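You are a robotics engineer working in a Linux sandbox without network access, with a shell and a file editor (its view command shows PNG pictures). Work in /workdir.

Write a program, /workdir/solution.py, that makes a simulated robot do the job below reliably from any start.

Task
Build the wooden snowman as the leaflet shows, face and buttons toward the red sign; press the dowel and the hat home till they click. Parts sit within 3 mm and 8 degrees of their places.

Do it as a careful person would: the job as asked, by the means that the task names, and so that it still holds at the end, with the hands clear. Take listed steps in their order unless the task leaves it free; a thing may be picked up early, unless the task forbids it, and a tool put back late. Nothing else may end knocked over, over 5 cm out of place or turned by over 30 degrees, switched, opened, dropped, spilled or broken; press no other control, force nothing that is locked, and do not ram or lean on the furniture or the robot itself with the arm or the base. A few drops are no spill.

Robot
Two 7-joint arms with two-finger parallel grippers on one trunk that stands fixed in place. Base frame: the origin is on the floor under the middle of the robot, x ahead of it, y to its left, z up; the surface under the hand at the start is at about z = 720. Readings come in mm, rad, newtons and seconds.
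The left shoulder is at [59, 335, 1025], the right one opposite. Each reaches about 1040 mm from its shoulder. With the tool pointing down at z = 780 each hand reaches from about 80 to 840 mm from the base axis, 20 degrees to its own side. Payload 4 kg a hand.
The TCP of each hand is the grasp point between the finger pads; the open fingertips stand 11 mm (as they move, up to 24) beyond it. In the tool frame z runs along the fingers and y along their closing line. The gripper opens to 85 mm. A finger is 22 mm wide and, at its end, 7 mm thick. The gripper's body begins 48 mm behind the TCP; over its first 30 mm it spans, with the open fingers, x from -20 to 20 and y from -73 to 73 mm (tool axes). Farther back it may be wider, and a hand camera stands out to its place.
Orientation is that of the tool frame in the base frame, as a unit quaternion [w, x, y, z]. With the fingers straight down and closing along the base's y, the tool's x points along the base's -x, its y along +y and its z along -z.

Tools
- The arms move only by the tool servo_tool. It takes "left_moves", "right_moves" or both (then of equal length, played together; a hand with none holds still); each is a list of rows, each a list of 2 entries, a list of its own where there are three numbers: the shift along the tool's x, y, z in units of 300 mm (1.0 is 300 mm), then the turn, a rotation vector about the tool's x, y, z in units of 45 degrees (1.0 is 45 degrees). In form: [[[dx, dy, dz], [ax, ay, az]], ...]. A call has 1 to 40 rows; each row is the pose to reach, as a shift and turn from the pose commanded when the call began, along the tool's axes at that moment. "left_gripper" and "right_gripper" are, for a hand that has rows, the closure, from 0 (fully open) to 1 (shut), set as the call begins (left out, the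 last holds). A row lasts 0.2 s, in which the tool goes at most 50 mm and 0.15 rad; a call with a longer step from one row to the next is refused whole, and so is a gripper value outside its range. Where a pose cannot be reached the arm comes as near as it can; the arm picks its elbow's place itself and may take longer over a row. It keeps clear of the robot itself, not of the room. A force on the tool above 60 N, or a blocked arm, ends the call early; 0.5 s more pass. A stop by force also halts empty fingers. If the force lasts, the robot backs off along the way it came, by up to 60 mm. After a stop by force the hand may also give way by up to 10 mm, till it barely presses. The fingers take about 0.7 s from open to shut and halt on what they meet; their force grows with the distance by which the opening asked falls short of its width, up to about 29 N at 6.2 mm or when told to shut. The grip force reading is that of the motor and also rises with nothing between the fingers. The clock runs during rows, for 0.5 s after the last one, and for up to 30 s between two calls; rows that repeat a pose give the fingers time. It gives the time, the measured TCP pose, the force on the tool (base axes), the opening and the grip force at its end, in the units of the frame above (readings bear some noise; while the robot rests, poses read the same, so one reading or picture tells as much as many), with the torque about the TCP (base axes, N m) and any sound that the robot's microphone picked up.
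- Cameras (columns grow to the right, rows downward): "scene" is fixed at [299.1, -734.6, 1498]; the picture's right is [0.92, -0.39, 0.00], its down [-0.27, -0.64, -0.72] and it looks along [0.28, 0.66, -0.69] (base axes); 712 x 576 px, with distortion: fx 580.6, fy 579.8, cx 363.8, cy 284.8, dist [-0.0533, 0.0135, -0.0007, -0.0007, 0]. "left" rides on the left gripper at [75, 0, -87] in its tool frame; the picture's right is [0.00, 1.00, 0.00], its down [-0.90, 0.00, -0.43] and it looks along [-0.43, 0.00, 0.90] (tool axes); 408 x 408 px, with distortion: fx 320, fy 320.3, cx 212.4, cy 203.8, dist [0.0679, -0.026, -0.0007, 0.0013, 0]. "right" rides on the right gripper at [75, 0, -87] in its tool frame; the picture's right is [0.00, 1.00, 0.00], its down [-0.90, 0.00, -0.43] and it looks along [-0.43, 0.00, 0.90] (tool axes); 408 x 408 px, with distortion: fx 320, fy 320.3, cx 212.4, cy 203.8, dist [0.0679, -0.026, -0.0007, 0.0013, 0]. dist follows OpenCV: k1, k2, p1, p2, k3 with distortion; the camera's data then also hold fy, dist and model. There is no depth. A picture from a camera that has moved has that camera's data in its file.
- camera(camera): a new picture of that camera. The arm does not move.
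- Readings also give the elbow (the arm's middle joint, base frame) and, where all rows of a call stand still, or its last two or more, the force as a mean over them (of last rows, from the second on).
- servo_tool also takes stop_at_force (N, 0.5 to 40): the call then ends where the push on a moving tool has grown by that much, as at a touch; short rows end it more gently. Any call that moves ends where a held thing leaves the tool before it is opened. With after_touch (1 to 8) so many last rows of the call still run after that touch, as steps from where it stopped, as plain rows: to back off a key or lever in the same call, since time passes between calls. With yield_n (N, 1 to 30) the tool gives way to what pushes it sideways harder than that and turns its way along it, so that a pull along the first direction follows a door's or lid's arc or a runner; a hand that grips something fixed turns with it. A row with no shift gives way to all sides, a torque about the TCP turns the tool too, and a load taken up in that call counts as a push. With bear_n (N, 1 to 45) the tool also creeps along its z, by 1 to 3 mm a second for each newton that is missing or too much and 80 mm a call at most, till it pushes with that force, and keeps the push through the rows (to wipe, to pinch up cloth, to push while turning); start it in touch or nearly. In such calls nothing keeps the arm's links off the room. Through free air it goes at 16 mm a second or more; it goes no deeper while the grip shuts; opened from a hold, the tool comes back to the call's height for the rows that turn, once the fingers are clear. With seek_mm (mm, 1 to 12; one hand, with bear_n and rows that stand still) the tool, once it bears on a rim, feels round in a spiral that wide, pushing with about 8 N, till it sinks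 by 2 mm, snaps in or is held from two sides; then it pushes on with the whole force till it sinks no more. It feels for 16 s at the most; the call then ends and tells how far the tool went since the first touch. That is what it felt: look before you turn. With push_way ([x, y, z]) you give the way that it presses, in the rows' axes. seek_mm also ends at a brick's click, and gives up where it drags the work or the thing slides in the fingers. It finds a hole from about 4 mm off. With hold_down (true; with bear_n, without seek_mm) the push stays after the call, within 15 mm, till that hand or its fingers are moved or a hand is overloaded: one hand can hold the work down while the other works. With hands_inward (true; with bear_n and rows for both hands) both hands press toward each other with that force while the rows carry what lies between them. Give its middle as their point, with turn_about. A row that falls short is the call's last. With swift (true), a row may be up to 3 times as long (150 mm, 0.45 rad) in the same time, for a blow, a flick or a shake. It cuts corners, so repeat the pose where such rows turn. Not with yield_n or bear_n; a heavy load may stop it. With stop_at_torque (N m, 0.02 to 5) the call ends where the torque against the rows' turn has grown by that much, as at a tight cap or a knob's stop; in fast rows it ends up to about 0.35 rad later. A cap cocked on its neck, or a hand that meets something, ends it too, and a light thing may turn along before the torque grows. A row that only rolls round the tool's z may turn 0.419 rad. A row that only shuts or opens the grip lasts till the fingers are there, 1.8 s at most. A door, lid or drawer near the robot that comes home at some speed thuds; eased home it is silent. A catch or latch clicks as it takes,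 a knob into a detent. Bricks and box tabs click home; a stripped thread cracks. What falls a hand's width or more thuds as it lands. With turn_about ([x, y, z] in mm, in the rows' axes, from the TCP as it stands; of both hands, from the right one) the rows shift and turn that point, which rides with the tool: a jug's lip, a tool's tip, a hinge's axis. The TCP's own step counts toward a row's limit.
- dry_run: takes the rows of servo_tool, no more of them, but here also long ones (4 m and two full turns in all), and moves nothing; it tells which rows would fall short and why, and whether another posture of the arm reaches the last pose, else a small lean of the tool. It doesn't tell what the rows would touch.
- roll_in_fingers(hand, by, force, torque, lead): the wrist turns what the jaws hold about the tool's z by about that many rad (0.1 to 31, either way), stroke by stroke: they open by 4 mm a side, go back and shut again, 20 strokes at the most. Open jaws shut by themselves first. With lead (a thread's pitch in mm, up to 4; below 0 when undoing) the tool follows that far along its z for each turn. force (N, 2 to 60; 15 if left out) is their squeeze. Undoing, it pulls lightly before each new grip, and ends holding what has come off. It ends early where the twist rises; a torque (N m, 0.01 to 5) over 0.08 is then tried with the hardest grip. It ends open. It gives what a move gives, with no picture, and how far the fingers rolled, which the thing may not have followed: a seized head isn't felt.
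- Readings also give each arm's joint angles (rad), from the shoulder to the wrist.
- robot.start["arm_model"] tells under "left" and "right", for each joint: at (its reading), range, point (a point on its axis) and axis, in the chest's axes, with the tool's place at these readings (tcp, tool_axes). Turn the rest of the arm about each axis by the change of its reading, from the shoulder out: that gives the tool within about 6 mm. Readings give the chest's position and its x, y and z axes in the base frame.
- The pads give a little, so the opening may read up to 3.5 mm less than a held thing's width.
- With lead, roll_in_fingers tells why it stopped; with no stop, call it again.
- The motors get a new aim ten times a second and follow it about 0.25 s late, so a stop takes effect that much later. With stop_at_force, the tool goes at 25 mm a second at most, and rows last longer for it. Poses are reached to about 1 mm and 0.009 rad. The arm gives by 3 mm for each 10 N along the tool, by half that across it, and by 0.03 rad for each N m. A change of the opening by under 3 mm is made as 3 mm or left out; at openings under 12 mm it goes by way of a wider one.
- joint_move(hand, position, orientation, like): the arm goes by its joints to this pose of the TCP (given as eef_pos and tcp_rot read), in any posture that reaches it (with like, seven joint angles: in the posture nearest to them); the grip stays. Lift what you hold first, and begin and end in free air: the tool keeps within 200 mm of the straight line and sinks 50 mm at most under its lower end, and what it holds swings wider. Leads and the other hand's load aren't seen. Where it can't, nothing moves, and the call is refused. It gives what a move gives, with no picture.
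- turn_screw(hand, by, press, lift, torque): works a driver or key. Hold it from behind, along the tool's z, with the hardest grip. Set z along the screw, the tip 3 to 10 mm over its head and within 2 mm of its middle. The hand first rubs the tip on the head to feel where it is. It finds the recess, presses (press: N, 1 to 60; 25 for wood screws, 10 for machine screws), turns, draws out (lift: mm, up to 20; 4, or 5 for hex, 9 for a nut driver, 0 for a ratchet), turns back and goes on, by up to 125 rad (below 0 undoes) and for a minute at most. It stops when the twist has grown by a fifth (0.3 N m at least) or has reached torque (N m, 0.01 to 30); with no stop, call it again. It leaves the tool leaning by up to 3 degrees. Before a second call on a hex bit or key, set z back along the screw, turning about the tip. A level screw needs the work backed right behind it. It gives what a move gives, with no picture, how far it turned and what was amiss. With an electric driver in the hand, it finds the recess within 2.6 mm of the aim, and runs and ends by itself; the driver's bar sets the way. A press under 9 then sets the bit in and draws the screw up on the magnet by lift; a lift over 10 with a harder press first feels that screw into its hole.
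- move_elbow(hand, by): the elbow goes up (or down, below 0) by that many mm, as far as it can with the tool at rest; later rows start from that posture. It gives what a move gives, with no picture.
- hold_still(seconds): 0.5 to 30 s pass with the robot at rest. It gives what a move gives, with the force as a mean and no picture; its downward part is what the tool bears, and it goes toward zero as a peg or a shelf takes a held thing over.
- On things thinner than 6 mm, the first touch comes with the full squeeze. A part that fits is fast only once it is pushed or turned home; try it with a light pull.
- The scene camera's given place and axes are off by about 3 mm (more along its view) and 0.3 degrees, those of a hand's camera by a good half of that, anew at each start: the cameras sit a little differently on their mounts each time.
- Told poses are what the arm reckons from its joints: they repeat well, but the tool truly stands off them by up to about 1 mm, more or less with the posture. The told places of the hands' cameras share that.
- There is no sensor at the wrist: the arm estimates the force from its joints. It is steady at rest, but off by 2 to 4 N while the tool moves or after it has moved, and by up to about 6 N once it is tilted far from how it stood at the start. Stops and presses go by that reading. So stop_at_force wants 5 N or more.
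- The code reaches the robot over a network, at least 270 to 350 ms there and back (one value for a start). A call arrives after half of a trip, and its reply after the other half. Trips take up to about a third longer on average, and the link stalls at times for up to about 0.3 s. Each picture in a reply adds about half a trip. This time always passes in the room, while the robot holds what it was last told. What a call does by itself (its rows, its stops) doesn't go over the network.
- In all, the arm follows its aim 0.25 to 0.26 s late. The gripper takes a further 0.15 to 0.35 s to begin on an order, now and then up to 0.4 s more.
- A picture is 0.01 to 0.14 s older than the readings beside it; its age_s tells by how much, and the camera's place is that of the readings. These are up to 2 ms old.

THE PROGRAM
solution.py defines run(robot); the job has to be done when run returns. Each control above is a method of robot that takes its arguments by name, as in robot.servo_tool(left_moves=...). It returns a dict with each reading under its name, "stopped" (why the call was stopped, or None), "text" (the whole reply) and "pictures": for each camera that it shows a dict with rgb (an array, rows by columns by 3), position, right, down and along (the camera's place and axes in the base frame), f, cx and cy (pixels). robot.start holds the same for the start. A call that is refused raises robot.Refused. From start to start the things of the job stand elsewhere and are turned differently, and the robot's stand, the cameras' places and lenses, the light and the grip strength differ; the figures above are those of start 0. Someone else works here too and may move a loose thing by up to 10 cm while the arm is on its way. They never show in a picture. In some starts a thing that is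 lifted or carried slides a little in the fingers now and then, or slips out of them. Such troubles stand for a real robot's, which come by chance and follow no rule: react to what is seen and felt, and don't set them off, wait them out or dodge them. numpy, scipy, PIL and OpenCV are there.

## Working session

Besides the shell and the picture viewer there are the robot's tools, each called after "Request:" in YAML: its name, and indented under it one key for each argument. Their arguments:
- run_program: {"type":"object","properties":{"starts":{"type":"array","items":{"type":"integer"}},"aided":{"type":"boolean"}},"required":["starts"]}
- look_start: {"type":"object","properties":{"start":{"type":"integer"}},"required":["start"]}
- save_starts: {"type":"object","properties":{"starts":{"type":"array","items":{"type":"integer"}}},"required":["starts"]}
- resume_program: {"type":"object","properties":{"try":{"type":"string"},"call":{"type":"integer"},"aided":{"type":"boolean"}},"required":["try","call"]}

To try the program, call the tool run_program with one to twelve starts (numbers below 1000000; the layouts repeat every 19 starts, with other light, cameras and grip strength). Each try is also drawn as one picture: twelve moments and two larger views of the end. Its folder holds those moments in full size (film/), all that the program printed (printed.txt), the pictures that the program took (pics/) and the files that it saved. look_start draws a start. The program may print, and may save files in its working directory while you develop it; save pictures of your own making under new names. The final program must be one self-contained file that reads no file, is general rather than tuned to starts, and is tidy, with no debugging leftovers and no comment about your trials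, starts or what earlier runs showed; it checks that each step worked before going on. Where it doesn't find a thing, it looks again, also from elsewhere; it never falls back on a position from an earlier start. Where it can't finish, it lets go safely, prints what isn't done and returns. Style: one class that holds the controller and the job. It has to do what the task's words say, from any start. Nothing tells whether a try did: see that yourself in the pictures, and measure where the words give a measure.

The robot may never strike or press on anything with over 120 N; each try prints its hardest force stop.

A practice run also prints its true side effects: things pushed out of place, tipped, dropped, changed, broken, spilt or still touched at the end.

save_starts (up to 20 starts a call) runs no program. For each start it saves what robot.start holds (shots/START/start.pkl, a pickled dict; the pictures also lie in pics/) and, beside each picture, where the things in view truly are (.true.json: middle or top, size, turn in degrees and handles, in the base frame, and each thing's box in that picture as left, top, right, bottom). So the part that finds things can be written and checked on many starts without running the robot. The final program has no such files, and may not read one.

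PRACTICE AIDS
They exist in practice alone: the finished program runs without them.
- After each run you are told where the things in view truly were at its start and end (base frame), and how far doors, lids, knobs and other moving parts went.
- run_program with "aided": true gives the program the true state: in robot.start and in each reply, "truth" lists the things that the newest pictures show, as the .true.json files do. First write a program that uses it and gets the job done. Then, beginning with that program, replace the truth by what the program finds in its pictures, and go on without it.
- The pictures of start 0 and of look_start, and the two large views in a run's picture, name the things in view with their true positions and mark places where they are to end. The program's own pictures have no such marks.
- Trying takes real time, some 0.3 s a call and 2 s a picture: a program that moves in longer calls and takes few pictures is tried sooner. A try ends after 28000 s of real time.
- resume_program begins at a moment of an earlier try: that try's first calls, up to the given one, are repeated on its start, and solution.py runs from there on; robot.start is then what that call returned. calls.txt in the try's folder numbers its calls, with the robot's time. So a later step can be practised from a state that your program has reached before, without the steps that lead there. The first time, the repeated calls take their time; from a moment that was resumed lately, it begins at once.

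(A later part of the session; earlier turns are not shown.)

```bash
cd /workdir && cat src/e_motion.py
```

```text
# ---------------------------------------------------------------- the robot and its job

HIGH = 970.0
TRIES = 12
JOINT_STIFFNESS = 1.0e6


class SnowmanBuilder:
    """Controls both arms and builds the snowman step by step, checking each step by eye or by feel."""

    def __init__(self, robot):
        self.robot = robot
        self.readings = dict(robot.start)
        chest = pose(robot.start['chest position'], np.array(robot.start['chest axes']).T)
        self.arms = {hand: arm_of(robot.start['arm_model'][hand], chest) for hand in HANDS}
        self.aim = {hand: self.tool(hand) for hand in HANDS}
        self.slack = dict(self.aim)
        self.mount = {hand: MOUNT for hand in HANDS}
        self.gains = {hand: balance(robot.start['pictures'][hand]['rgb'], None) for hand in HANDS}
        self.held = {hand: None for hand in HANDS}
        self.where = {}
        self.rests = {}
        self.board = None
        self.leaflet = None
        self.calibrated = set()
        self.built = set()
        self.clicks = 0
        self.snapped = set()
        self.tried = []
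        self.prodded = set()

    # ------------------------------------------------------------ readings

    def tool(self, hand):
        rotation = Rotation.from_quat(np.roll(self.readings[hand + '_tcp_rot'], -1))
        return pose(self.readings[hand + '_eef_pos'], rotation.as_matrix())

    def joints(self, hand):
        return np.array(self.readings[hand + '_joint angles'])

    def opening(self, hand):
        return min(self.readings[hand + '_gripper_width'], FULL_OPENING)

    def force(self, hand):
        return np.array(self.readings[hand + '_ft_force'])

    def note(self, reply):
        """Takes in a reply, and raises if a hand has lost what it held."""
        self.readings.update(reply)
        self.clicks += any(text.startswith('heard') and ('snap' in text or 'click' in text)
                           for text in reply['text'].splitlines())
        for hand, load in self.held.items():
            if load and self.opening(hand) < 0.5 * load.width:
                self.held[hand], self.aim[hand] = None, self.tool(hand)
                raise RuntimeError(f'the {load.name} slipped out of the fingers')

    def picture(self, hand):
        picture = self.robot.camera(camera=hand)['pictures'][hand]
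        self.gains[hand] = balance(picture['rgb'], self.gains[hand])
        return make_view(picture, hand, self.tool(hand), self.mount[hand], self.opening(hand), self.gains[hand])

    # ------------------------------------------------------------ room to move

    def gaps(self, points, ignore=()):
        """How far each point is from the nearest known thing on the table."""
        gap = np.full(points.shape[:-1], 1e3)
        things = {**{name: (PARTS[name], frame) for name, frame in self.where.items()}, **self.rests}
        for name, (part, frame) in things.items():
            if name not in ignore:
                gap = np.minimum(gap, distance_from(part, frame, points) + 2 * part.soft)
        if self.leaflet is not None:
            ahead, aside, up = np.moveaxis((points - place(self.leaflet)) @ self.leaflet[:3, :3], -1, 0)
            gap = np.minimum(gap, np.hypot(np.maximum(-ahead, 0), np.maximum(np.maximum(abs(aside) - 230, up - 330), 0)))
        return gap

    def hand_balls(self, hand, opening=None):
        balls = gripper_balls(self.opening(hand) if opening is None else opening)
        if self.held[hand] is None:
            return balls
        return np.vstack([balls, balls_of(PARTS[self.held[hand].name], self.held[hand].grip)])

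    def clearance(self, hand, joints, opening=None, ignore=()):
        """The least gap in each posture between an arm and the things, the table or the other arm."""
        points, radii = arm_balls(self.arms[hand], joints, self.hand_balls(hand, opening))
        gap = self.gaps(points, ignore) - radii
        gap = np.minimum(gap, points[..., 2] - radii - np.where(radii < 4, TABLE - 3, BOARD))
        if 'other arm' not in ignore:
            other = OTHER[hand]
            others, sizes = arm_balls(self.arms[other], self.joints(other), self.hand_balls(other))
            gap = np.minimum(gap, (norm(points[..., None, :] - others) - sizes).min(-1) - radii - 15)
        return gap.min(-1)

    # ------------------------------------------------------------ moving

    def servo(self, hand, path, opening=None, **options):
        """Sends the tool through these poses; tells whether it was let go all the way."""
        while path:
            base = inverse(self.aim[hand])
            steps = list(itertools.takewhile(lambda step: norm(turn_of(step)) < 165, (base @ p for p in path[:40])))
            options[hand + '_moves'] = [[(place(s) / 300).tolist(), (turn_of(s) / 45).tolist()] for s in steps]
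            if opening is not None:
                options[hand + '_gripper'] = float(np.clip(1 - opening / FULL_OPENING, 0, 1))
            reply = self.robot.servo_tool(**options)
            self.note(reply)
            if reply['stopped'] or 'short' in reply['text']:
                self.aim[hand] = self.tool(hand)
                if not (self.held[hand] and 'left the tool' in str(reply['stopped'])):
                    return False
                offsets = inverse(self.aim[hand]) @ np.array(path[:len(steps)])
                path = path[(norm(place(offsets)) + 5 * norm(turn_of(offsets))).argmin():]
            else:
                self.aim[hand], path = path[len(steps) - 1], path[len(steps):]
        return True

    def move(self, hand, goal, step=20, opening=None, rest=1, **options):
        return self.servo(hand, line(self.aim[hand], goal, step) + [goal] * rest, opening, **options)

    def pace(self, hand):
        """The length of a row through free air."""
        return 30 if self.held[hand] else 45

    def set_opening(self, hand, opening):
        for _ in range(3):
            if self.servo(hand, [self.aim[hand]] * 2, opening):
                break

    def narrow(self, hand, opening):
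        """Brings empty fingers closer together, after drawing them back from what lies between them."""
        widths = np.linspace(self.opening(hand), opening, 5)
        if min(self.clearance(hand, self.joints(hand), width) for width in widths) < 5:
            self.move(hand, self.aim[hand] @ pose(-Z * 50))
        self.set_opening(hand, opening)

    def give(self, hand, way):
        """How the tool shifts and turns for each newton that pushes it along a direction."""
        jac = jacobian(*forward(self.arms[hand], self.joints(hand)), 1)
        change, fingers = jac @ jac[:3].T @ way / JOINT_STIFFNESS, self.tool(hand)[:3, 2]
        return np.r_[change[:3] + 0.15 * (way + fingers * (fingers @ way)), np.degrees(change[3:])]

    def push(self, hand, goal, way, limit, point=np.zeros(3), step=2.5, stay=False):
        """Moves along a direction to a pose in short steps, till a click or a force limit in N, and stays or eases off.

        A point of the tool is steered along its line against the arm's give. Tells how far short it ends."""
        def miss():
            return place(goal @ pose(point)) - place(self.tool(hand) @ pose(point))
        clicks, give, left = self.clicks, self.give(hand, way), miss() @ way
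        soft = give[:3] @ way
        free_trim = place(self.aim[hand] @ pose(point)) - place(self.tool(hand) @ pose(point))
        load_trim, lag, blocked, going = np.zeros(3), 0.0, 0.0, True

        def aim(short, lag):
            at = moved(goal, free_trim + load_trim * lag - way * short)
            return nudged(at, give * lag / soft, np.eye(3))
        for _ in range(60):
            if left < 0.4 or lag > limit * soft or self.clicks > clicks or not going:
                break
            stride = min(step, left + 0.3)
            depth, short = left - stride - lag, left - stride * (1 - blocked)
            going = self.move(hand, aim(short, short - depth), step=step + 2)
            before, left = left, miss() @ way
            lag, blocked = left - depth, np.clip(1.3 - 1.6 * (before - left) / stride, 0, 1)
            if lag < 3:
                free_trim = free_trim + 0.4 * (miss() - way * left)
            else:
                load_trim = load_trim + 0.4 * (miss() - way * left) / lag
        self.slack[hand] = aim(left, 0) if lag > 1.5 and going else self.aim[hand]
        if lag > 1.5 and going and not stay:
            self.move(hand, self.slack[hand], step=8)
        return left

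    def way_up(self, hand, start, posture, height, is_free):
        """A free way from a pose up to a height, and its postures; None if the arm has none."""
        arm = self.arms[hand]
        inward = unit((arm.points[1] - place(start)) * [1, 1, 0])
        for retreat, (knee, back) in itertools.product((0, 60), ((height, 0), (height - 50, 120), (0, 120), (0, 220))):
            clear = start @ pose(-Z * retreat)
            corners = [start, clear, raised(clear, knee), moved(raised(clear, height), inward * back)]
            path = [start] + [at for one, other in zip(corners, corners[1:]) if (one != other).any()
                              for at in line(one, other, self.pace(hand))]
            joints = followed(arm, posture, path)
            if joints is not None and is_free(joints):
                return path, joints
        return None

    def routes(self, hand, goal, posture, is_free):
        """Ways to a pose, the lowest first; each is a list of legs (by joints or not, poses, postures)."""
        arm, start = self.arms[hand], self.aim[hand]
        for height in (0, max(place(start)[2], place(goal)[2]) + 40, HIGH, HIGH + 90):
            ends = [self.way_up(hand, *end, height, is_free) for end in ((start, self.joints(hand)), (goal, posture))]
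            if None in ends:
                continue
            (rise, risen), (sink, sunk) = ends[0], (part[::-1] for part in ends[1])
            for laps in (0, 1, -1):
                path = line(rise[-1], sink[0], self.pace(hand), laps) + sink[1:]
                crossed = followed(arm, risen[-1], path) if len(path) < 70 else None
                if crossed is not None:
                    yield [(False, rise[1:] + path, np.vstack([risen, crossed]))]
            if height >= HIGH:
                yield [(False, rise, risen), (True, sink[:1], np.linspace(risen[-1], sunk[0], 30)), (False, sink, sunk)]

    def go(self, hand, goal, opening=None, may_park=True, may_swing=True):
        """Brings the tool to a pose by a way that touches nothing; tells whether it got there."""
        if opening is not None and opening < self.opening(hand) - 5:
            self.narrow(hand, opening)
        arm = self.arms[hand]
        (easy,), (room,) = postures(arm, [goal])
        needed = min(13.5, self.clearance(hand, easy, opening, ('other arm',)),
                     self.clearance(hand, self.joints(hand), opening)) - 1.5

        def is_free(joints):
            return self.clearance(hand, np.vstack([joints, (joints[1:] + joints[:-1]) / 2]), opening).min() >= needed
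        best = None
        for legs in self.routes(hand, goal, easy, is_free):
            joints = np.vstack([leg[2] for leg in legs])
            if not is_free(joints) or len(legs) > 1 and not may_swing:
                continue
            strain = max(0, abs(joints[-1] - easy)[:4].max() - 0.3) \
                + 3 * max(0, min(room, 0.3) - joint_room(arm, joints[-1]))
            cost = len(joints) + 100 * strain + 15 * len(legs)
            if best is None or cost < best[0]:
                best = cost, legs
            if strain == 0 and len(joints) < 45:
                break
        if best is None:
            return may_park and self.park(OTHER[hand]) and self.go(hand, goal, opening, False, may_swing)
        for by_joints, path, joints in best[1]:
            if by_joints and not self.swing_over(hand, path[0], joints[-1]):
                return self.go(hand, goal, opening, may_park, False)
            if not by_joints and not self.servo(hand, path + [path[-1]], opening):
                return False
        return True

    def swing_over(self, hand, goal, posture):
        orientation = np.roll(Rotation.from_matrix(goal[:3, :3]).as_quat(), 1)
        try:
            reply = self.robot.joint_move(hand=hand, position=place(goal).tolist(), orientation=orientation.tolist(),
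                                          like=posture.tolist())
        except self.robot.Refused:
            return False
        self.note(reply)
        self.aim[hand] = self.tool(hand) if reply['stopped'] else goal
        return not reply['stopped']

    def park(self, hand):
        """Takes an empty hand out of the other one's way; tells whether it moved."""
        spot = np.array([430, SIDE[hand] * 430, HIGH + 30])
        if self.held[hand] or norm(place(self.aim[hand]) - spot) < 60:
            return False
        return self.go_to_best(hand, [(tool(spot, azimuth), 0) for azimuth in range(0, 360, 30)], may_park=False)

    def go_to_best(self, hand, choices, opening=None, margin=12, may_park=True):
        """Goes to the best of several (pose, cost) that is in reach and clear; tells whether there was one."""
        if not choices:
            return False
        joints, room = postures(self.arms[hand], [goal for goal, _ in choices])
        costs = [cost for _, cost in choices] + 8 * abs(joints - self.joints(hand)).sum(-1) + cramp(room)
        idle = ('other arm',) if may_park and not self.held[OTHER[hand]] else ()
        usable = (room > 0.12) & (self.clearance(hand, joints, opening, idle) > margin)
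        order = [i for i in np.argsort(costs) if usable[i]]
        return any(self.go(hand, choices[i][0], opening, may_park) for i in order[:8])

    def nearest_to(self, point, choices, opening, margin=12, hands=HANDS):
        """Brings the nearest empty hand that can to the best of several (pose, cost), and tells which it is."""
        for hand in sorted(hands, key=lambda side: norm(self.arms[side].points[1] - point)):
            if not self.held[hand] and self.go_to_best(hand, choices, opening, margin):
                return hand
        raise RuntimeError('no hand can get there')
```

```bash
cd /workdir && cat src/f_look.py
```

```text
    # ------------------------------------------------------------ finding the things

    def look(self, target, eyes, distance=160, hands=HANDS, ignore=()):
        """A picture of a point from the best of some (direction, cost) that has a free line of sight."""
        choices = []
        for way, cost in eyes:
            gap = self.gaps(target + np.outer(np.linspace(30, distance, 14), way), ignore).min()
            eye = along(target + way * distance, -way)
            choices += [(eye @ turn(Z * roll) @ turn(X * -8) @ inverse(MOUNT), cost + 15 * max(0, 12 - gap))
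                        for roll in range(0, 360, 30) if gap > 0]
        return self.picture(self.nearest_to(target, choices, FULL_OPENING, hands=hands))

    def unhidden(self, view, frame, ignore):
        """A view without the things that stand between its camera and a pose."""
        eye = place(view.camera)
        solids = [solid for name, other in self.where.items() if name not in (*ignore, 'stand', 'dowel')
                  and norm(place(other) - eye) < norm(place(frame) - eye) for solid in solids_of(PARTS[name], other)]
        if 'dowel' in self.built and 'dowel' not in ignore:
            above = (inverse(self.where['dowel']) @ frame)[2, 3] + 10
            solids += solids_of(cut(PARTS['dowel'], min(above, 70), 80), self.where['dowel'])
        return covered(view, solids, 3)

    def overview(self, round_number):
        """Pictures of the whole table from above, from other places in each round."""
        x, tilt = ((590, 25.5), (500, 25.5), (640, 45))[round_number % 3]
        views = []
        for hand, y in (('left', 330), ('right', -110), ('right', -370), ('left', 90)):
            if self.go(hand, viewpoint(np.array([x, y, BOARD]), 450, tool((0, 0, 0), 0, tilt, 180)[:3, :3], 0)):
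                views.append(self.picture(hand))
        return views

    def survey(self, wanted):
        """Finds the loose things anew, and looks from elsewhere as long as one of the wanted ones is missing."""
        for round_number in range(3):
            views = self.overview(round_number)
            if self.leaflet is None:
                self.leaflet, self.board = leaflet_in(views), board_in(views)
            solids = [solid for name in self.built for solid in solids_of(PARTS[name], self.where[name])]
            if self.leaflet is not None:
                solids.append(box(self.leaflet @ pose(Z * 100), 1, 215, 100))
            self.identify([covered(view, solids, 2) for view in views])
            if all(name in self.where for name in wanted):
                return
        raise RuntimeError('cannot see the ' + ' or the '.join(name for name in wanted if name not in self.where))

    def identify(self, views):
        """Gives each loose part the likeliest place that the views show and that no likelier part takes."""
        loose = [name for name in STEPS if name not in self.built]
        if 'stand' not in self.where:
            loose.append('stand')
        for name in loose:
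            self.where.pop(name, None)
        for rank, least in ((0, 0.55), (1, 0.5), (0, 0.35), (1, 0.35)):
            found = [(score, name, frame) for name in loose if name not in self.where
                     for model, frames in restings(name)[rank:rank + 1] for score, frame in sightings(model, frames, views)]
            for score, name, frame in sorted(found, key=lambda entry: -entry[0]):
                taken = any(norm((place(frame) - place(self.where[other]))[:2]) < 18 for other in loose if other in self.where)
                if score > least and name not in self.where and not taken:
                    self.where[name] = frame
        if all(name in loose and name in self.where for name in TWIGS):
            self.where.update(zip(TWIGS, sorted((self.where[name] for name in TWIGS), key=lambda frame: -frame[1, 3])))
        for name in RESTS:
            if name in self.where and name + ' rest' not in self.rests:
                self.note_rest(name)

    def note_rest(self, name):
        radius, height = RESTS[name]
        at = pose((*place(self.where[name])[:2], BOARD + height / 2))
        self.rests[name + ' rest'] = shape('blue', radius, height / 2, []), at

    def stand_in(self, view):
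        """The stand's pose in a view, turned as its sign tells; None if it isn't about where it was."""
        stand = self.where['stand']
        view = self.unhidden(view, stand, ('sign',))
        yaws = range(-20, 21, 10) if 'sign' in self.where else range(0, 360, 10)
        sign, share = recognised(PARTS['sign'], [stand @ turn(Z * yaw) @ SIGN_AT for yaw in yaws], [view],
                                 [2, 2, 0.5, 0, 0, 5], 12)
        stand = along(place(stand), Z, (place(sign) - place(stand)) @ sign[:3, 0] * sign[:3, 0])
        stand, rim_share = recognised(PARTS['stand'], [stand], [covered(view, solids_of(PARTS['sign'], sign), 6)],
                                      [3, 3, 4, 0, 0, 0])
        return stand if share > 0.5 and rim_share > 0.7 else None

    def set_stand(self, stand):
        """Notes the stand's pose, and with it that of everything on it."""
        stand = pose((*place(stand)[:2], BOARD + PARTS['stand'].half), stand[:3, :3])
        change = stand @ inverse(self.where['stand'])
        for name, frame in self.where.items():
            if name in self.built or name in STEPS and self.is_mounted(name, frame):
                self.where[name] = change @ frame
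        self.where['stand'], self.where['sign'] = stand, stand @ SIGN_AT

    def find_stand(self):
        """Measures where the stand is now and where its sign faces."""
        for attempt in range(3):
            eyes = [(heading(180 + aside + 100 * attempt, rise), abs(aside) / 3 + abs(rise - 55))
                    for aside in range(-60, 61, 30) for rise in (40, 55, 70)]
            stand = self.stand_in(self.look(place(self.where['stand']), eyes, 230, ignore=('stand', 'sign', *STEPS)))
            if stand is not None:
                return self.set_stand(stand)
            found = sightings(PARTS['stand'], restings('stand')[0][1], self.overview(attempt))
            if found:
                self.set_stand(pose(place(found[0][1]), self.where['stand'][:3, :3]))
                del self.where['sign']
        raise RuntimeError('cannot see the stand with its sign')

    def calibrate(self, hand):
        """Measures how a camera sits on its hand, from pictures of the stand with the hand rolled four ways."""
        top = place(self.where['stand']) + Z * PARTS['stand'].half
        azimuth = bearing(top - self.arms[hand].points[1])
        views, stands = [], []
        for roll, distance in ((180, 240), (180, 150), (-70 * SIDE[hand], 150), (0, 150)):
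            choices = [(viewpoint(top, distance + more, tool(top, azimuth, 25, roll + aside)[:3, :3], 0), more + abs(aside))
                       for more in (0, 40) for aside in (0, -30, 30)]
            if self.go_to_best(hand, choices):
                view = self.picture(hand)
                stand = self.stand_in(view)
                if stand is not None:
                    views.append(covered(view, solids_of(PARTS['sign'], stand @ SIGN_AT), 6))
                    stands.append(stand)
                    self.set_stand(stand)
        if len(views) < 3 or np.ptp(place(np.array(stands)), axis=0)[:2].max() > 12:
            raise RuntimeError(f'the {hand} camera did not get a steady sight of the stand')
        self.mount[hand], middle = fitted_mount(views, stands)
        self.set_stand(pose(middle, self.where['stand'][:3, :3]))
        self.calibrated.add(hand)

    def model(self, name, frame):
        """The model of as much of a part as shows at this pose."""
        part = PARTS[name]
        if name == 'dowel' and frame[2, 2] > 0.9:
            return STANDING_DOWEL
        if name in PLUGGED and self.is_mounted(name, frame):
            return cut(part, SOCKET_DEPTH - part.half, 99)
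        return cut(part, 2 - part.half, part.half - 2) if part.colour == 'white' and name in self.built else part

    def inspect(self, name):
        """Measures a part's pose from two or more sides; tells whether it was there."""
        part, frame = PARTS[name], self.where[name]
        mounted = self.is_mounted(name, frame)
        guesses = [pose(place(frame), way[:3, :3]) for _, ways in restings(name) for way in ways
                   if name != 'dowel' or abs(way[2, 2] - frame[2, 2]) < 0.5]
        if mounted:
            guesses = [frame @ turn(Z * yaw) for yaw in (range(-45, 46, 15) if name == 'scarf' else [0])]
        rise = 25 if mounted else 45 if part.colour == 'white' or name in ('dowel', 'crown') else 60
        front = bearing(frame[:3, 0]) + TAILS * (name == 'scarf') if mounted and name in FACING else None
        views, sides = [], []
        while True:
            eyes = [(heading(azimuth, up), abs(up - rise) + (0 if front is None else abs(wrapped(azimuth - front)) / 2))
                    for azimuth in range(0, 360, 30) for up in (rise - 15, rise, rise + 15)
                    if all(45 < abs(wrapped(azimuth - side)) < (135 if len(sides) == 1 else 181) for side in sides)]
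            view = self.look(place(frame), eyes, 140 + part.half, ignore=(name, name + ' rest'))
            views.append(self.unhidden(view, frame, (name,)))
            sides.append(bearing(place(view.camera) - place(frame)))
            tilt = 0 if part.colour == 'white' else 6
            frame, share = recognised(self.model(name, frame), guesses, views, [3, 3, 4, tilt, tilt, 8],
                                      70 if name in TWIGS and not mounted else 30)
            lead = math.inf
            if part.colour == 'white' and share > 0.3:
                ways = ALL_WAYS[:1 if name in self.built else 2 if mounted else None]
                frame, lead = likeliest_turn(part, pose(place(frame), self.where[name][:3, :3]), views, ways)
                frame, share = fit(self.model(name, frame), frame, views, [1, 1, 1, 2, 2, 4], reaches=(4, 2.5, 1.5))
                front = None if part.round else bearing(frame[:3, 0])
            self.trace(name, frame, share, lead, views)
            if share < (0.3 if len(views) == 1 else 0.65 if name in TWIGS else 0.5):
                return False
            if len(views) > 1 and lead > 1.0 or len(views) > 3:
                break
        self.where[name] = self.settled(name, banded(frame, views) if name == 'crown' else frame)
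        self.where.update({plug: self.seat(plug) for plug in PLUGGED if plug in self.built and HOSTS[plug] == name})
        return True

    def settled(self, name, frame):
        """A measured pose, made level and set on its support where it nearly is."""
        part, frame = PARTS[name], righted(name, frame)
        if self.is_mounted(name, frame) and name not in ('large ball', 'buttoned ball', 'scarf', 'head', 'brim'):
            return frame
        way = frame[:3, 2]
        if name == 'dowel' and way[2] > 0.9:
            return moved(frame, way * (BOARD - underside(part, frame)))
        level = Z * np.sign(way[2]) if abs(way[2]) > 0.7 else unit(way * [1, 1, 0])
        if norm(swing(way, level)) < 5:
            frame = turned(frame, swing(way, level))
        if name in PLUGGED and frame[2, 0] > 0.97:
            frame = along(place(frame), frame[:3, 2], Z)
        gaps = [height - underside(part, frame) for height in (TABLE, BOARD)]
        gaps += [BOARD + part.raised - frame[2, 3]] if part.raised else []
        gaps += [self.seat(name)[2, 3] - frame[2, 3]] if name in STACKED else []
        gap = min(gaps, key=abs)
        return moved(frame, Z * gap) if abs(gap) < 2.5 else frame

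    def locate(self, name):
        """Measures where a part is: where it was, or else on the snowman, or else anywhere on the table."""
        if name in self.where and self.inspect(name):
            return
        self.find_stand()
        self.where[name] = self.seat(name)
        if self.inspect(name):
            return
        if name not in self.built:
            self.survey([name])
            if self.inspect(name):
                return
        raise RuntimeError(f'cannot make out how the {name} lies')
```

```bash
cd /workdir && cat src/g_job.py src/z_run.py
```

```text
    # ------------------------------------------------------------ planning

    def seat(self, name):
        """The pose in which the leaflet shows a part."""
        if name in PLUGGED:
            host, way, distance = PLUGGED[name]
            return self.where[host] @ along(way * distance, way, Z)
        return self.where['stand'] @ pose(Z * STACKED[name])

    def is_mounted(self, name, frame):
        """Whether a part at this pose is in the stand, on the dowel or in its socket, home or not."""
        if name in PLUGGED and PLUGGED[name][0] not in self.built or name != 'dowel' and 'dowel' not in self.built:
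            return False
        offset = inverse(self.seat(name)) @ frame
        return norm(place(offset)[:2]) < 10 and abs(offset[2, 2]) > 0.9 and place(offset)[2] > -6 \
            and self.depth(name, frame) > 0

    def depth(self, name, frame):
        """How far a part's leading end is past the mouth."""
        return (place(frame) - self.mouth(name)) @ self.way_in(name) + PARTS[name].half

    def mouth(self, name):
        """Where a part's leading end meets what it goes onto or into."""
        host = HOSTS[name]
        way, reach = (PLUGGED[name][1], PARTS[host].radius) if name in PLUGGED else (Z, PARTS[host].half)
        return place(self.where[host] @ pose(way * reach))

    def way_in(self, name):
        return -self.seat(name)[:3, 2]

    def way_out(self, name, frame):
        """The straight shift that takes a part from a pose into free air."""
        if not self.is_mounted(name, frame):
            return frame[:3, 2] * 45 if name == 'dowel' and frame[2, 2] > 0.9 else Z * 25
        return self.mouth(name) - self.way_in(name) * (PARTS[name].half + 10) - place(frame)

    def grasps(self, name, frame):
        """The tool poses, in a part's frame, that take it as deep as the fingertips may go where it lies; their costs."""
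        part, mounted = PARTS[name], self.is_mounted(name, frame)
        on_rest = part.raised and abs(frame[2, 3] - BOARD - part.raised) < 3
        up, height = Z, frame[2, 3] - (BOARD if on_rest or mounted and name in PLUGGED else underside(part, frame))
        if name == 'scarf':
            up, height = frame[:3, 2], math.inf if mounted else part.half
        corners = box(pose(), 11, part.radius + 12, 0)
        tools, costs = [], []
        for hold, spare, cost in holds(name, on_rest, mounted):
            at = frame @ hold
            if at[2, 2] < (0.1 if mounted else -0.35) and abs(at[2, 1]) < 0.5:
                room = height + ((carried(at, corners) - place(frame)) @ up).min() - min(2, 0.06 * height)
                short = max(0, -room / max(-at[:3, 2] @ up, 0.1))
                if short < spare:
                    tools.append(hold @ pose(-Z * (short + fingertip(part.width))))
                    costs.append(cost + 60 / (spare + 2 - short) + 100 * abs(at[2, 1]))
        return np.array(tools).reshape(-1, 4, 4), np.array(costs)

    def rate(self, hand, name, frame, tools):
        """The cost of each way to hold a part at a pose and on the way out of it; infinite where it can't be done."""
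        costs, at = np.full(len(tools), np.inf), frame @ tools
        fair = (at[:, 2, 2] < 0.2) & (abs(at[:, 2, 1]) < 0.95)
        if fair.any():
            at = at[fair]
            goals = np.concatenate([at, moved(at, self.way_out(name, frame)), at @ pose(-Z * 50)])
            joints, room = postures(self.arms[hand], goals)
            ignore = (name, name + ' rest', 'other arm', *(['head'] if name == 'scarf' and name in self.built else []))
            gap = np.minimum(*(self.clearance(hand, joints, opening, ignore)
                               for opening in (PARTS[name].width, self.gape(name))))
            each = np.where((room > 0.15) & (gap > 0.3), cramp(room) + 2 * np.maximum(10 - gap, 0), np.inf)
            costs[fair] = each.reshape(3, -1).max(0)
        return costs

    def gape(self, name):
        return 2 * PARTS[name].radius + min(16, 2.5 * PARTS[name].radius)

    def seats(self, name, hand):
        """The poses on the snowman to which a hand could bring a part next, with their costs."""
        part, seat, frame = PARTS[name], self.seat(name), self.where[name]
        if name in PLUGGED:
            return [(seat @ turn(Z * roll * SIDE[hand] * (name == 'nose')), 60 - roll) for roll in (60, 52)]
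        if part.round:
            return [(seat @ turn(Z * yaw), 0) for yaw in range(0, 360, 30)]
        off = abs(turn_of(inverse(seat) @ frame)[2]) if self.is_mounted(name, frame) and frame[2, 2] > 0 else 360
        return [(seat, 0)] + [(seat @ turn(Z * yaw), 100 + abs(yaw)) for yaw in range(-150, 181, 30)
                              if 0 < abs(yaw) < off - 15]

    def stopovers(self, name):
        """The poses on the board from which a part may be easier to bring to its seat, with their costs."""
        part, frame = PARTS[name], self.where[name]
        ways = [] if name == 'dowel' and frame[2, 2] > 0.9 else [pose(axes=frame[:3, :3])]
        if name in PLUGGED:
            ways = [along((0, 0, 0), X, Z)]
        elif name != 'dowel':
            tipped = [turn(heading(bearing(frame[:3, 2]) + a) * 90) @ ways[0] for a in range(0, 360, 45)]
            ways += [pose()] + [way for way in tipped if way[2, 2] > frame[2, 2] + 0.7]
        for way, spot, yaw in itertools.product(sorted(ways, key=lambda way: -way[2, 2]), self.free_spots(name),
                                                range(0, 360, 60)):
            target = pose(spot + Z * (BOARD - underside(part, way))) @ turn(Z * yaw) @ way
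            onward = self.best_move(name, target, self.seats).cost if name in PLUGGED else -200 * way[2, 2] - 60 * way[2, 0]
            yield target, onward

    def free_spots(self, name):
        """Two places on the board, in reach of both hands, that lie farthest from everything."""
        spots = np.array([(x, y, BOARD) for x in range(460, 620, 20) for y in range(-240, 241, 20)], float)
        room = self.gaps(spots + Z * 15)
        if self.board is not None:
            inside = [cv2.pointPolygonTest(self.board, (x, y), True) for x, y, _ in spots]
            room = np.minimum(room, 2 * np.array(inside))
        return [spots[side][room[side].argmax()] * [1, 1, 0] for side in (spots[:, 1] > 0, spots[:, 1] < 0)]

    def best_move(self, name, frame, targets):
        """The best hand and grip that bring a part from a pose to one of its targets, and that target."""
        best = Record(cost=np.inf)
        tools, costs = self.grasps(name, frame)
        for earlier in self.tried if len(tools) else ():
            offsets = inverse(earlier) @ frame @ tools
            costs = costs + 25 * (norm(place(offsets)) + norm(turn_of(offsets)) < 25)
        for hand in HANDS:
            pick = costs + self.rate(hand, name, frame, tools)
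            for target, cost in targets(name, hand):
                usable = np.flatnonzero(pick + cost < best.cost)
                totals = cost + pick[usable] + self.rate(hand, name, target, tools[usable])
                if totals.min(initial=np.inf) < best.cost:
                    best = Record(cost=totals.min(), hand=hand, grip=inverse(tools[usable[totals.argmin()]]), target=target)
        return best

    def plan(self, name):
        """How to bring a part to its seat, or else to a stopover."""
        best = self.best_move(name, self.where[name], self.seats)
        if best.cost == np.inf:
            stopovers = list(self.stopovers(name))
            best = self.best_move(name, self.where[name], lambda *_: stopovers)
        if best.cost == np.inf:
            raise RuntimeError(f'no hand can get at the {name}')
        return best

    # ------------------------------------------------------------ handling

    def take(self, name, hand, grip):
        """Takes hold of a part, after a last look that it is still there."""
        part, frame = PARTS[name], self.where[name]
        self.tried.append(frame @ inverse(grip))
        if not self.go(hand, self.tried[-1] @ pose(-Z * 50), self.gape(name)):
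            raise RuntimeError(f'there is no free way to the {name}')
        view = self.unhidden(self.picture(hand), frame, (name,))
        seen, share = recognised(self.model(name, frame), [frame], [view], [2, 2, 0.2, 0, 0, 0 if part.round else 1], 20)
        self.trace(name, seen, share, 0, [view])
        if share < 0.45 or norm(place(seen) - place(frame)) > 8:
            raise RuntimeError(f'the {name} is no longer where it was')
        at = seen @ inverse(grip)
        self.move(hand, at @ pose(-Z * 9), step=12)
        if self.push(hand, at, at[:3, 2], 3, step=5) > 4:
            self.draw_back(hand, name)
            raise RuntimeError(f'the fingers met something on their way to the {name}')
        self.grip(name, hand, seen)

    def grip(self, name, hand, frame):
        """Shuts the fingers on a part that lies between them."""
        part = PARTS[name]
        self.set_opening(hand, part.width - 1 if part.soft else 0)
        if not -5 < self.opening(hand) - part.width < 2:
            self.draw_back(hand, name)
            raise RuntimeError(f'the fingers missed the {name}')
        grip = inverse(self.tool(hand)) @ frame
        self.held[hand] = Record(name=name, grip=moved(grip, -Y * grip[1, 3]), width=self.opening(hand),
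                                 taken_at=self.tool(hand))
        del self.where[name]

    def let_go(self, hand):
        """Opens the fingers and draws them back."""
        load, self.held[hand] = self.held[hand], None
        self.where[load.name] = self.tool(hand) @ load.grip
        self.draw_back(hand, load.name)

    def draw_back(self, hand, name):
        self.set_opening(hand, self.gape(name))
        self.move(hand, self.aim[hand] @ pose(-Z * 45), step=12)

    def see_load(self, hand, view):
        """Measures how the held part sits in the fingers, in a view from either hand; tells what share of it fits."""
        load, at = self.held[hand], self.tool(hand)
        frame = at @ load.grip
        part = PARTS[load.name]
        if part.soft:
            part = squashed(part, load.grip[1, :3], self.opening(hand))
        elif load.name in PLUGGED and self.is_mounted(load.name, frame):
            part = cut(part, self.depth(load.name, frame) + 2 - part.half, 99)
        axes = along(place(frame), Z - at[:3, 1] * at[2, 1], np.cross(at[:3, 1], Z))[:3, :3]
        spread = [2, 0, 2, 0, 3, 0] if view.hand != hand else [0, 0.6, 0, 0, 0, 2] if load.name in PLUGGED \
            else [0.6, 0.6, 2, 1, 2, 3]
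        seen, share = fit(part, frame, [view], spread, axes)
        if share < 0.7 and (load.name in STACKED or view.hand != hand):
            starts = [turned(frame, axes[:, 1] * angle, place(at) + axes[:, 2] * 10) for angle in range(-30, 31, 10)]
            fits = [fit(part, match(part, start, view, 30, level=False)[1], [view], [4, 1, 4, 2, 6, 2], axes)
                    for start in starts]
            slid = max(fits, key=lambda entry: entry[1])
            if slid[1] > max(0.55, share + 0.12) and (view.hand == hand or self.confirms(hand, part, slid[0])):
                seen, share = slid
        self.trace(load.name, seen, share, 0, [view], part)
        if share > 0.45:
            load.grip = inverse(at) @ seen
        return share

    def confirms(self, hand, part, frame):
        """Whether a hand's own camera shows the part that it holds at this pose."""
        return fit(part, frame, [self.picture(hand)], [0.7, 0.7, 0.7, 1.5, 1.5, 1.5], reaches=(4, 2.5, 1.5))[1] > 0.65

    def hover(self, hand, target, elsewhere):
        """Brings the held part near its target, to where the hand's camera sees past it to the mouth."""
        load = self.held[hand]
        part, mouth = PARTS[load.name], self.mouth(load.name)
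        at = moved(target, self.way_out(load.name, target)) @ inverse(load.grip)
        shifts = np.array(list(itertools.product(range(-60, 61, 12), range(-60, 61, 12), (0, 20, 40))))
        shifts = np.concatenate([shifts - at[:3, 2] * back for back in (0, 60, 120)])
        sights = (mouth - place(at) - shifts) @ at[:3, :3] - CAMERA_AT
        between = CAMERA_AT + sights[:, None] * np.linspace(0.3, 1, 24)[:, None]
        balls = gripper_balls(self.opening(hand))
        if load.name == 'scarf':
            balls = np.vstack([balls, [[*tail.mean(0), 10] for tail in solids_of(part, load.grip)[1:]]])
        gap = np.minimum(distance_from(part, load.grip, between),
                         (norm(between[..., None, :] - balls[:, :3]) - balls[:, 3]).min(-1) - 2)
        if load.name in PLUGGED:
            gap = np.minimum(gap, 6 + self.gaps(carried(at, between) + shifts[:, None], (HOSTS[load.name],)))
        off_centre = np.degrees(np.arccos(unit(sights) @ CAMERA_WAY))
        usable = (gap.min(-1) > 9) & (off_centre < 26)
        if elsewhere:
            usable &= norm(place(at) + shifts - place(self.aim[hand])) > 30
        end_on = (unit(sights) @ at[2, :3] < -0.91) & (HOSTS[load.name] == 'dowel')
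        costs = np.where(usable, norm(shifts) + off_centre + 60 * end_on, np.inf)
        choices = [(moved(at, shifts[i]), costs[i]) for i in np.argsort(costs)[:120] if usable[i]]
        if not self.go_to_best(hand, choices, margin=5):
            raise RuntimeError(f'there is no free way to the snowman with the {load.name}')

    def see_host(self, host, view, least):
        """Measures the stand and a part on it in a view; tells whether at least this share of that part fitted."""
        for name in dict.fromkeys(('stand', host)):
            frame = self.where[name]
            model = DOWEL_TOP if name == 'dowel' else self.model(name, frame)
            top = frame @ pose(Z * model.half)
            spread = [2, 2, 0.3, 1, 1, 3] if model.colour == 'white' else [2, 2, 0.3, 0, 0, 0]
            seen, share = recognised(model, [frame], [self.unhidden(view, top, (name,))], spread, 12)
            self.trace(name, seen, share, 0, [view], model)
            if share < least and name == host:
                return False
            if name == 'dowel':
                foot = place(self.seat(name) @ pose(-Z * model.half))
                way = unit(place(seen @ pose(Z * model.half)) - foot)
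                self.where[name] = along(foot + way * model.half, way)
            elif name == host and name != 'stand':
                self.where[name] = seen
            elif share > 0.6:
                self.set_stand(seen)
        return True

    def sight(self, hand, attitude=pose()):
        """Measures the held part and what it goes onto or into; if need be from elsewhere, or after a search."""
        load = self.held[hand]
        for attempt, least in enumerate((0.78, 0.72, 0.66, 0.6)):
            if attempt == 2:
                self.go(hand, moved(load.taken_at, Z * 120))
                self.find_stand()
            self.hover(hand, self.seat(load.name) @ attitude, attempt % 2)
            view = self.picture(hand)
< truncated lines 263-280 >
...     entry = moved(home, self.way_out(name, target) + aside * across + ahead * np.cross(across, way))
            lead = place(inverse(home) @ moved(target, way * PARTS[name].half))
            self.move(hand, moved(entry, -way * 3), step=12)
            self.push(hand, moved(entry, way * 16), way, 8 if tight else 4, lead)
            if PARTS[name].soft and (self.see_load(hand, self.picture(hand)) < 0.6
                                     or (self.tool(hand) @ load.grip)[2, 2] < 0.97):
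                self.move(hand, moved(entry, -way * 15), step=6)
                raise RuntimeError(f'the {name} has tipped in the fingers')
            self.trace_push(name, 6 - self.depth(name, self.tool(hand) @ load.grip))
            if self.depth(name, self.tool(hand) @ load.grip) > 3:
                if tight:
                    self.push(hand, moved(home, way * 2), way, 16)
                else:
                    self.move(hand, moved(home, -way * min(7, (place(home) - place(entry)) @ way - 16)), step=6)
                    self.push(hand, home, way, 3, step=4)
                self.trace_push(name, -self.depth(name, self.tool(hand) @ load.grip))
                if self.depth(name, self.tool(hand) @ load.grip) > 7:
                    return
            self.move(hand, entry, step=6)
        raise RuntimeError(f'the {name} does not go in')

    def watch(self, hand):
        """Measures the held part and its host with the other hand's camera, from the side."""
        load = self.held[hand]
        host, way = HOSTS[load.name], self.way_in(load.name)
        best_rise = 25 if load.name == 'nose' else 5
        eyes = [(heading(bearing(way) + side * aside, rise), abs(aside - 95) + abs(rise - best_rise))
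                for side in (1, -1) for aside in range(75, 116, 10) for rise in (5, 15, 25, 35)]
        view = self.look(self.mouth(load.name), eyes, 140, [OTHER[hand]], (host,))
        view = covered(view, [carried(self.tool(hand), solid) for solid in finger_solids(self.opening(hand))], 4)
        if self.see_load(hand, self.unhidden(view, self.tool(hand) @ load.grip, ())) <= 0.45:
            raise RuntimeError(f'cannot see how the {load.name} sits in the fingers')
        frame, sides = self.where[host], self.model(host, self.where[host])
        view = self.unhidden(covered(view, solids_of(PARTS[load.name], self.tool(hand) @ load.grip), 4), frame, (host,))
        axes = along(place(frame), Z, way)[:3, :3]
        seen, share = max((fit(sides, moved(frame, axes[:, 0] * shift), [view], [3, 0, 2, 0, 1, 0], axes)
                           for shift in (0, -4, 4)), key=lambda entry: entry[1])
        self.trace(host, seen, share, 0, [view], sides)
        if share < 0.5:
            raise RuntimeError(f'the {host} is not where it was')
        level = Z * (frame[2, 3] - seen[2, 3])
        self.where[host] = moved(seen, level)
        load.grip = inverse(self.tool(hand)) @ moved(self.tool(hand) @ load.grip, level)

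    def plug(self, hand):
        """Plugs the held part into its socket and lets it go, while the other hand holds the snowman down."""
        load, other = self.held[hand], OTHER[hand]
        name = load.name
        full = self.depth(name, self.seat(name))

        def at(depth, up=0, aside=0):
            return self.seat(name) @ pose((up, aside, full - depth)) @ inverse(load.grip)

        def reached():
            return self.depth(name, self.tool(hand) @ load.grip)

        def advance(goal, limit):
            self.push(hand, goal, self.way_in(name), limit, place(load.grip @ pose(-Z * PARTS[name].half)))
            self.trace_push(name, -reached())
        if not self.is_mounted(name, self.tool(hand) @ load.grip):
            self.sight(hand)
            if not self.go(hand, at(-12)):
                raise RuntimeError(f'there is no free way to the snowman with the {name}')
        self.watch(hand)
        self.prodded.add(name)
        with self.pressing('crown', 10, [other], [at(reached()), at(full)]):
            for offset in ((0, 0), (0, 1.3), (0, -1.3), (1.1, 0), (-1.1, 0)):
                if reached() < 5 or not self.is_mounted(name, self.tool(hand) @ load.grip):
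                    self.move(hand, at(-6, *offset), step=6)
                    advance(at(6.5, *offset), 4)
                if reached() >= 5:
                    advance(at(full + 1, *offset), 4)
                    return self.let_go(hand)
            self.move(hand, at(-12), step=6)
        raise RuntimeError(f'the {name} does not go in')

    def pinch(self):
        """Presses the nose home by pinching it and the head, which leaves the loose stand where it is."""
        way = self.way_in('nose')
        back = place(self.where['head']) + way * PARTS['head'].radius
        span, now = ((back - place(frame)) @ way + PARTS['nose'].half for frame in (self.seat('nose'), self.where['nose']))
        middle = back - way * now / 2
        choices = [(tool(middle, bearing(way) + side * 90, tilt, roll) @ pose(-Z * 68), abs(tilt - 85) + 20 * (roll == 0))
                   for side in (1, -1) for tilt in (80, 85, 90) for roll in (180, 0)]
        hand = self.nearest_to(middle, choices, FULL_OPENING)
        start = self.aim[hand]
        self.move(hand, start @ pose(Z * 60), step=10)
        self.set_opening(hand, span - 5)
        self.trace_push('nose', self.opening(hand))
        if span - 3 < self.opening(hand) < span + 0.8:
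            self.snapped.add('nose')
        self.set_opening(hand, FULL_OPENING)
        self.move(hand, start, step=12)
        self.where['nose'] = self.seat('nose')

    def press_twigs(self):
        """Presses both twigs home at once, each hand bearing the other one's push."""
        twigs, end = dict(zip(HANDS, TWIGS)), pose(Z * PARTS['left twig'].half)
        for hand, name in twigs.items():
            at = tool(place(self.where[name] @ end), bearing(self.way_in(name)), 90 - ARM_ELEVATION, 180)
            self.nearest_to(place(at), [(at @ pose(-Z * (fingertip(0) + 15)), 0)], 0, 5, [hand])

        def advance(shifts):
            rows = [[[0, 0, shift / 300], [0, 0, 0]] for shift in shifts]
            self.note(self.robot.servo_tool(left_moves=rows, right_moves=rows))
            self.aim = {hand: self.tool(hand) for hand in HANDS}
        advance([5, 10, *range(12, 27), 26, 26])
        short = sum((place(self.seat(name) @ end) - place(self.tool(hand) @ pose(Z * fingertip(0)))) @ self.way_in(name)
                    for hand, name in twigs.items())
        self.trace_push('twigs', short)
        if -4.5 < short < 0.8:
            self.snapped.update(TWIGS)
        advance([*range(-1, -15, -2), -20, -35, -50, -50])

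    def spin(self, hand, target):
        """Turns the held part on the dowel, as far toward the target as the arm can."""
        lift = Z * (0 if 'crown' in self.built else 1.5)
        start = moved(self.aim[hand], lift)
        frame = self.tool(hand) @ self.held[hand].grip
        angle = wrapped(bearing(target[:3, 0]) - bearing(frame[:3, 0]))
        path = [turned(start, Z * a, place(frame)) for a in np.linspace(0, angle, 2 + int(abs(angle) / 4))]
        while len(path) > 1 and followed(self.arms[hand], self.joints(hand), path) is None:
            path.pop()
        self.servo(hand, path + [moved(path[-1], -lift)] * 2)

    def set_down(self, hand, target):
        """Stands the held part on the board."""
        at = target @ inverse(self.held[hand].grip)
        if not self.go(hand, moved(at, Z * 25)):
            raise RuntimeError('there is no free way to a free place on the board')
        self.see_load(hand, self.picture(hand))
        self.push(hand, target @ inverse(self.held[hand].grip), -Z, 3, step=6)

    def carry(self, name):
        """Takes a part and brings it to its seat, or else to a place from which that is easier."""
        plan = self.plan(name)
        hand, frame = plan.hand, self.where[name]
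        self.trace_plan(name, plan)
        self.take(name, hand, plan.grip)
        if not self.is_mounted(name, plan.target):
            self.move(hand, moved(self.aim[hand], self.way_out(name, frame)), step=10)
            self.set_down(hand, plan.target)
        elif name in PLUGGED:
            if not self.is_mounted(name, frame):
                self.move(hand, moved(self.aim[hand], self.way_out(name, frame)), step=10)
            self.held[hand].grip = self.held[hand].grip @ inverse(plan.target) @ self.seat(name)
            return self.plug(hand)
        elif self.is_mounted(name, frame) and frame[2, 2] * plan.target[2, 2] > 0.9:
            self.spin(hand, plan.target)
        else:
            self.move(hand, moved(self.aim[hand], self.way_out(name, frame)), step=10)
            clicks = self.clicks
            self.insert(hand, plan.target)
            if self.clicks > clicks:
                self.snapped.add(name)
        self.let_go(hand)

    @contextlib.contextmanager
    def pressing(self, name, limit, hands=HANDS, others=()):
        """Presses on top of a part with the tips of the shut fingers, clear of these poses of the other hand.

        A part that is pressed for its own sake is also brought onto the stand's axis."""
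        top = pose(Z * PARTS[name].half)
        end, home = place(self.where[name] @ top), place(self.seat(name) @ top)
        own, wide = gripper_balls(0), gripper_balls(25)
        choices = []
        for azimuth, tilt in itertools.product(range(0, 360, 15), (0, 10, 20, 30, 45, 60)):
            at = tool(end, azimuth, tilt, 180) @ pose((11 if tilt else 0, 0, -fingertip(0)))
            gap = min([50] + [(norm(carried(at, own[:, :3])[:, None] - carried(other, wide[:, :3]))
                               - own[:, 3:] - wide[:, 3]).min() for other in others])
            if gap > 12:
                choices.append((moved(at, Z * 12), tilt + 4 * max(0, 28 - gap)))
        hand = self.nearest_to(end, choices, 0, 3, hands)
        at, clicks = moved(self.aim[hand], -Z * 12), self.clicks
        tip = place(inverse(at) @ pose(end))
        self.push(hand, moved(at, -Z * 1.5), -Z, 1.5, tip, step=4)
        shift = np.zeros(3) if others else home - end
        short = self.push(hand, moved(at, shift - Z * 3), -Z, limit, tip, stay=True)
        self.trace_push(name, short)
        if self.clicks > clicks:
            self.snapped.add(name)
        self.where[name] = moved(self.where[name], shift)
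        try:
            yield
        finally:
            self.move(hand, self.slack[hand], step=8)
            self.move(hand, moved(self.aim[hand], Z * 25), step=8)

    def press(self, name):
        """Presses a part home."""
        with self.pressing(name, 48 if name in PRESSED and name not in self.snapped else 10):
            pass

    # ------------------------------------------------------------ the job

    def amend(self, name):
        """Does the next thing that a part needs as it was last seen; tells whether it needed anything."""
        frame = self.where[name]
        offset = inverse(self.seat(name)) @ frame
        proud, aside, twist = place(offset)[2], norm(place(offset)[:2]), abs(turn_of(offset)[2])
        loose = not self.is_mounted(name, frame) or offset[2, 2] < 0 or name in TWIGS and proud > 6
        if loose and name in self.prodded:
            self.prodded.remove(name)
            self.do_step(HOSTS[name])
        elif loose:
            self.snapped.discard(name)
            self.carry(name)
        elif name == 'nose' and (name not in self.snapped or proud > 3.5):
            self.pinch()
        elif name == TWIGS[-1] and not self.snapped.issuperset(TWIGS):
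            self.press_twigs()
        elif name in PRESSED and name not in self.snapped or name == 'crown' and aside > 2:
            self.press(name)
        elif name in STACKED and name not in (*PRESSED, *self.built) and proud > 2:
            self.press(name)
        elif name in FACING and twist > (4 if name == 'scarf' else 2 if name in self.built else 3):
            self.carry(name)
        else:
            return False
        return True

    def free_hands(self):
        """Puts down whatever the hands hold."""
        for hand, load in self.held.items():
            if load:
                frame = self.tool(hand) @ load.grip
                if not self.is_mounted(load.name, frame):
                    spot = min(self.free_spots(load.name), key=lambda at: norm(at - place(frame)))
                    target = pose(spot, (load.taken_at @ load.grip)[:3, :3])
                    try:
                        self.set_down(hand, moved(target, Z * (BOARD - underside(PARTS[load.name], target))))
                    except RuntimeError:
                        drop = underside(PARTS[load.name], self.tool(hand) @ load.grip) - TABLE
                        self.push(hand, moved(self.aim[hand], -Z * drop), -Z, 3, step=6)
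                self.let_go(hand)

    def do_step(self, name):
        """Works on one step of the leaflet until its part is seen to be right; tells whether it is."""
        troubled = False
        self.tried.clear()
        for _ in range(TRIES):
            try:
                self.free_hands()
                if troubled or name in FACING and name not in self.built and self.is_mounted(name, self.where.get(name, pose())):
                    self.find_stand()
                troubled = False
                self.locate(name)
                if not self.amend(name):
                    self.built.add(name)
                    return True
            except RuntimeError as trouble:
                print(f'{name}: {trouble}')
                troubled = True
        return False

    def prepare(self):
        """Finds the things and gets to know the cameras; tells whether it could."""
        for _ in range(4):
            try:
                self.survey(['stand'])
                for hand in HANDS:
                    if hand not in self.calibrated:
                        self.calibrate(hand)
                return True
            except RuntimeError as trouble:
                print(trouble)
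                self.where.clear()
        return False

    def review(self):
        """Looks the snowman over and rights what has turned, leans or has come loose; tells what stays wrong."""
        with contextlib.suppress(RuntimeError):
            self.find_stand()
        wrong = [name for name in (*FACING, 'crown') if not self.do_step(name)]
        for name in PLUGGED:
            self.built.discard(name)
            if not self.do_step(name):
                wrong.append(name)
        return wrong

    def build(self):
        undone = list(STEPS)
        if self.prepare():
            undone = list(itertools.dropwhile(self.do_step, STEPS)) or self.review()
        with contextlib.suppress(RuntimeError):
            self.free_hands()
        for hand in HANDS:
            self.park(hand)
        print('Not done: ' + ', '.join(undone) if undone else 'The snowman is built.')


def run(robot):
    SnowmanBuilder(robot).build()
```

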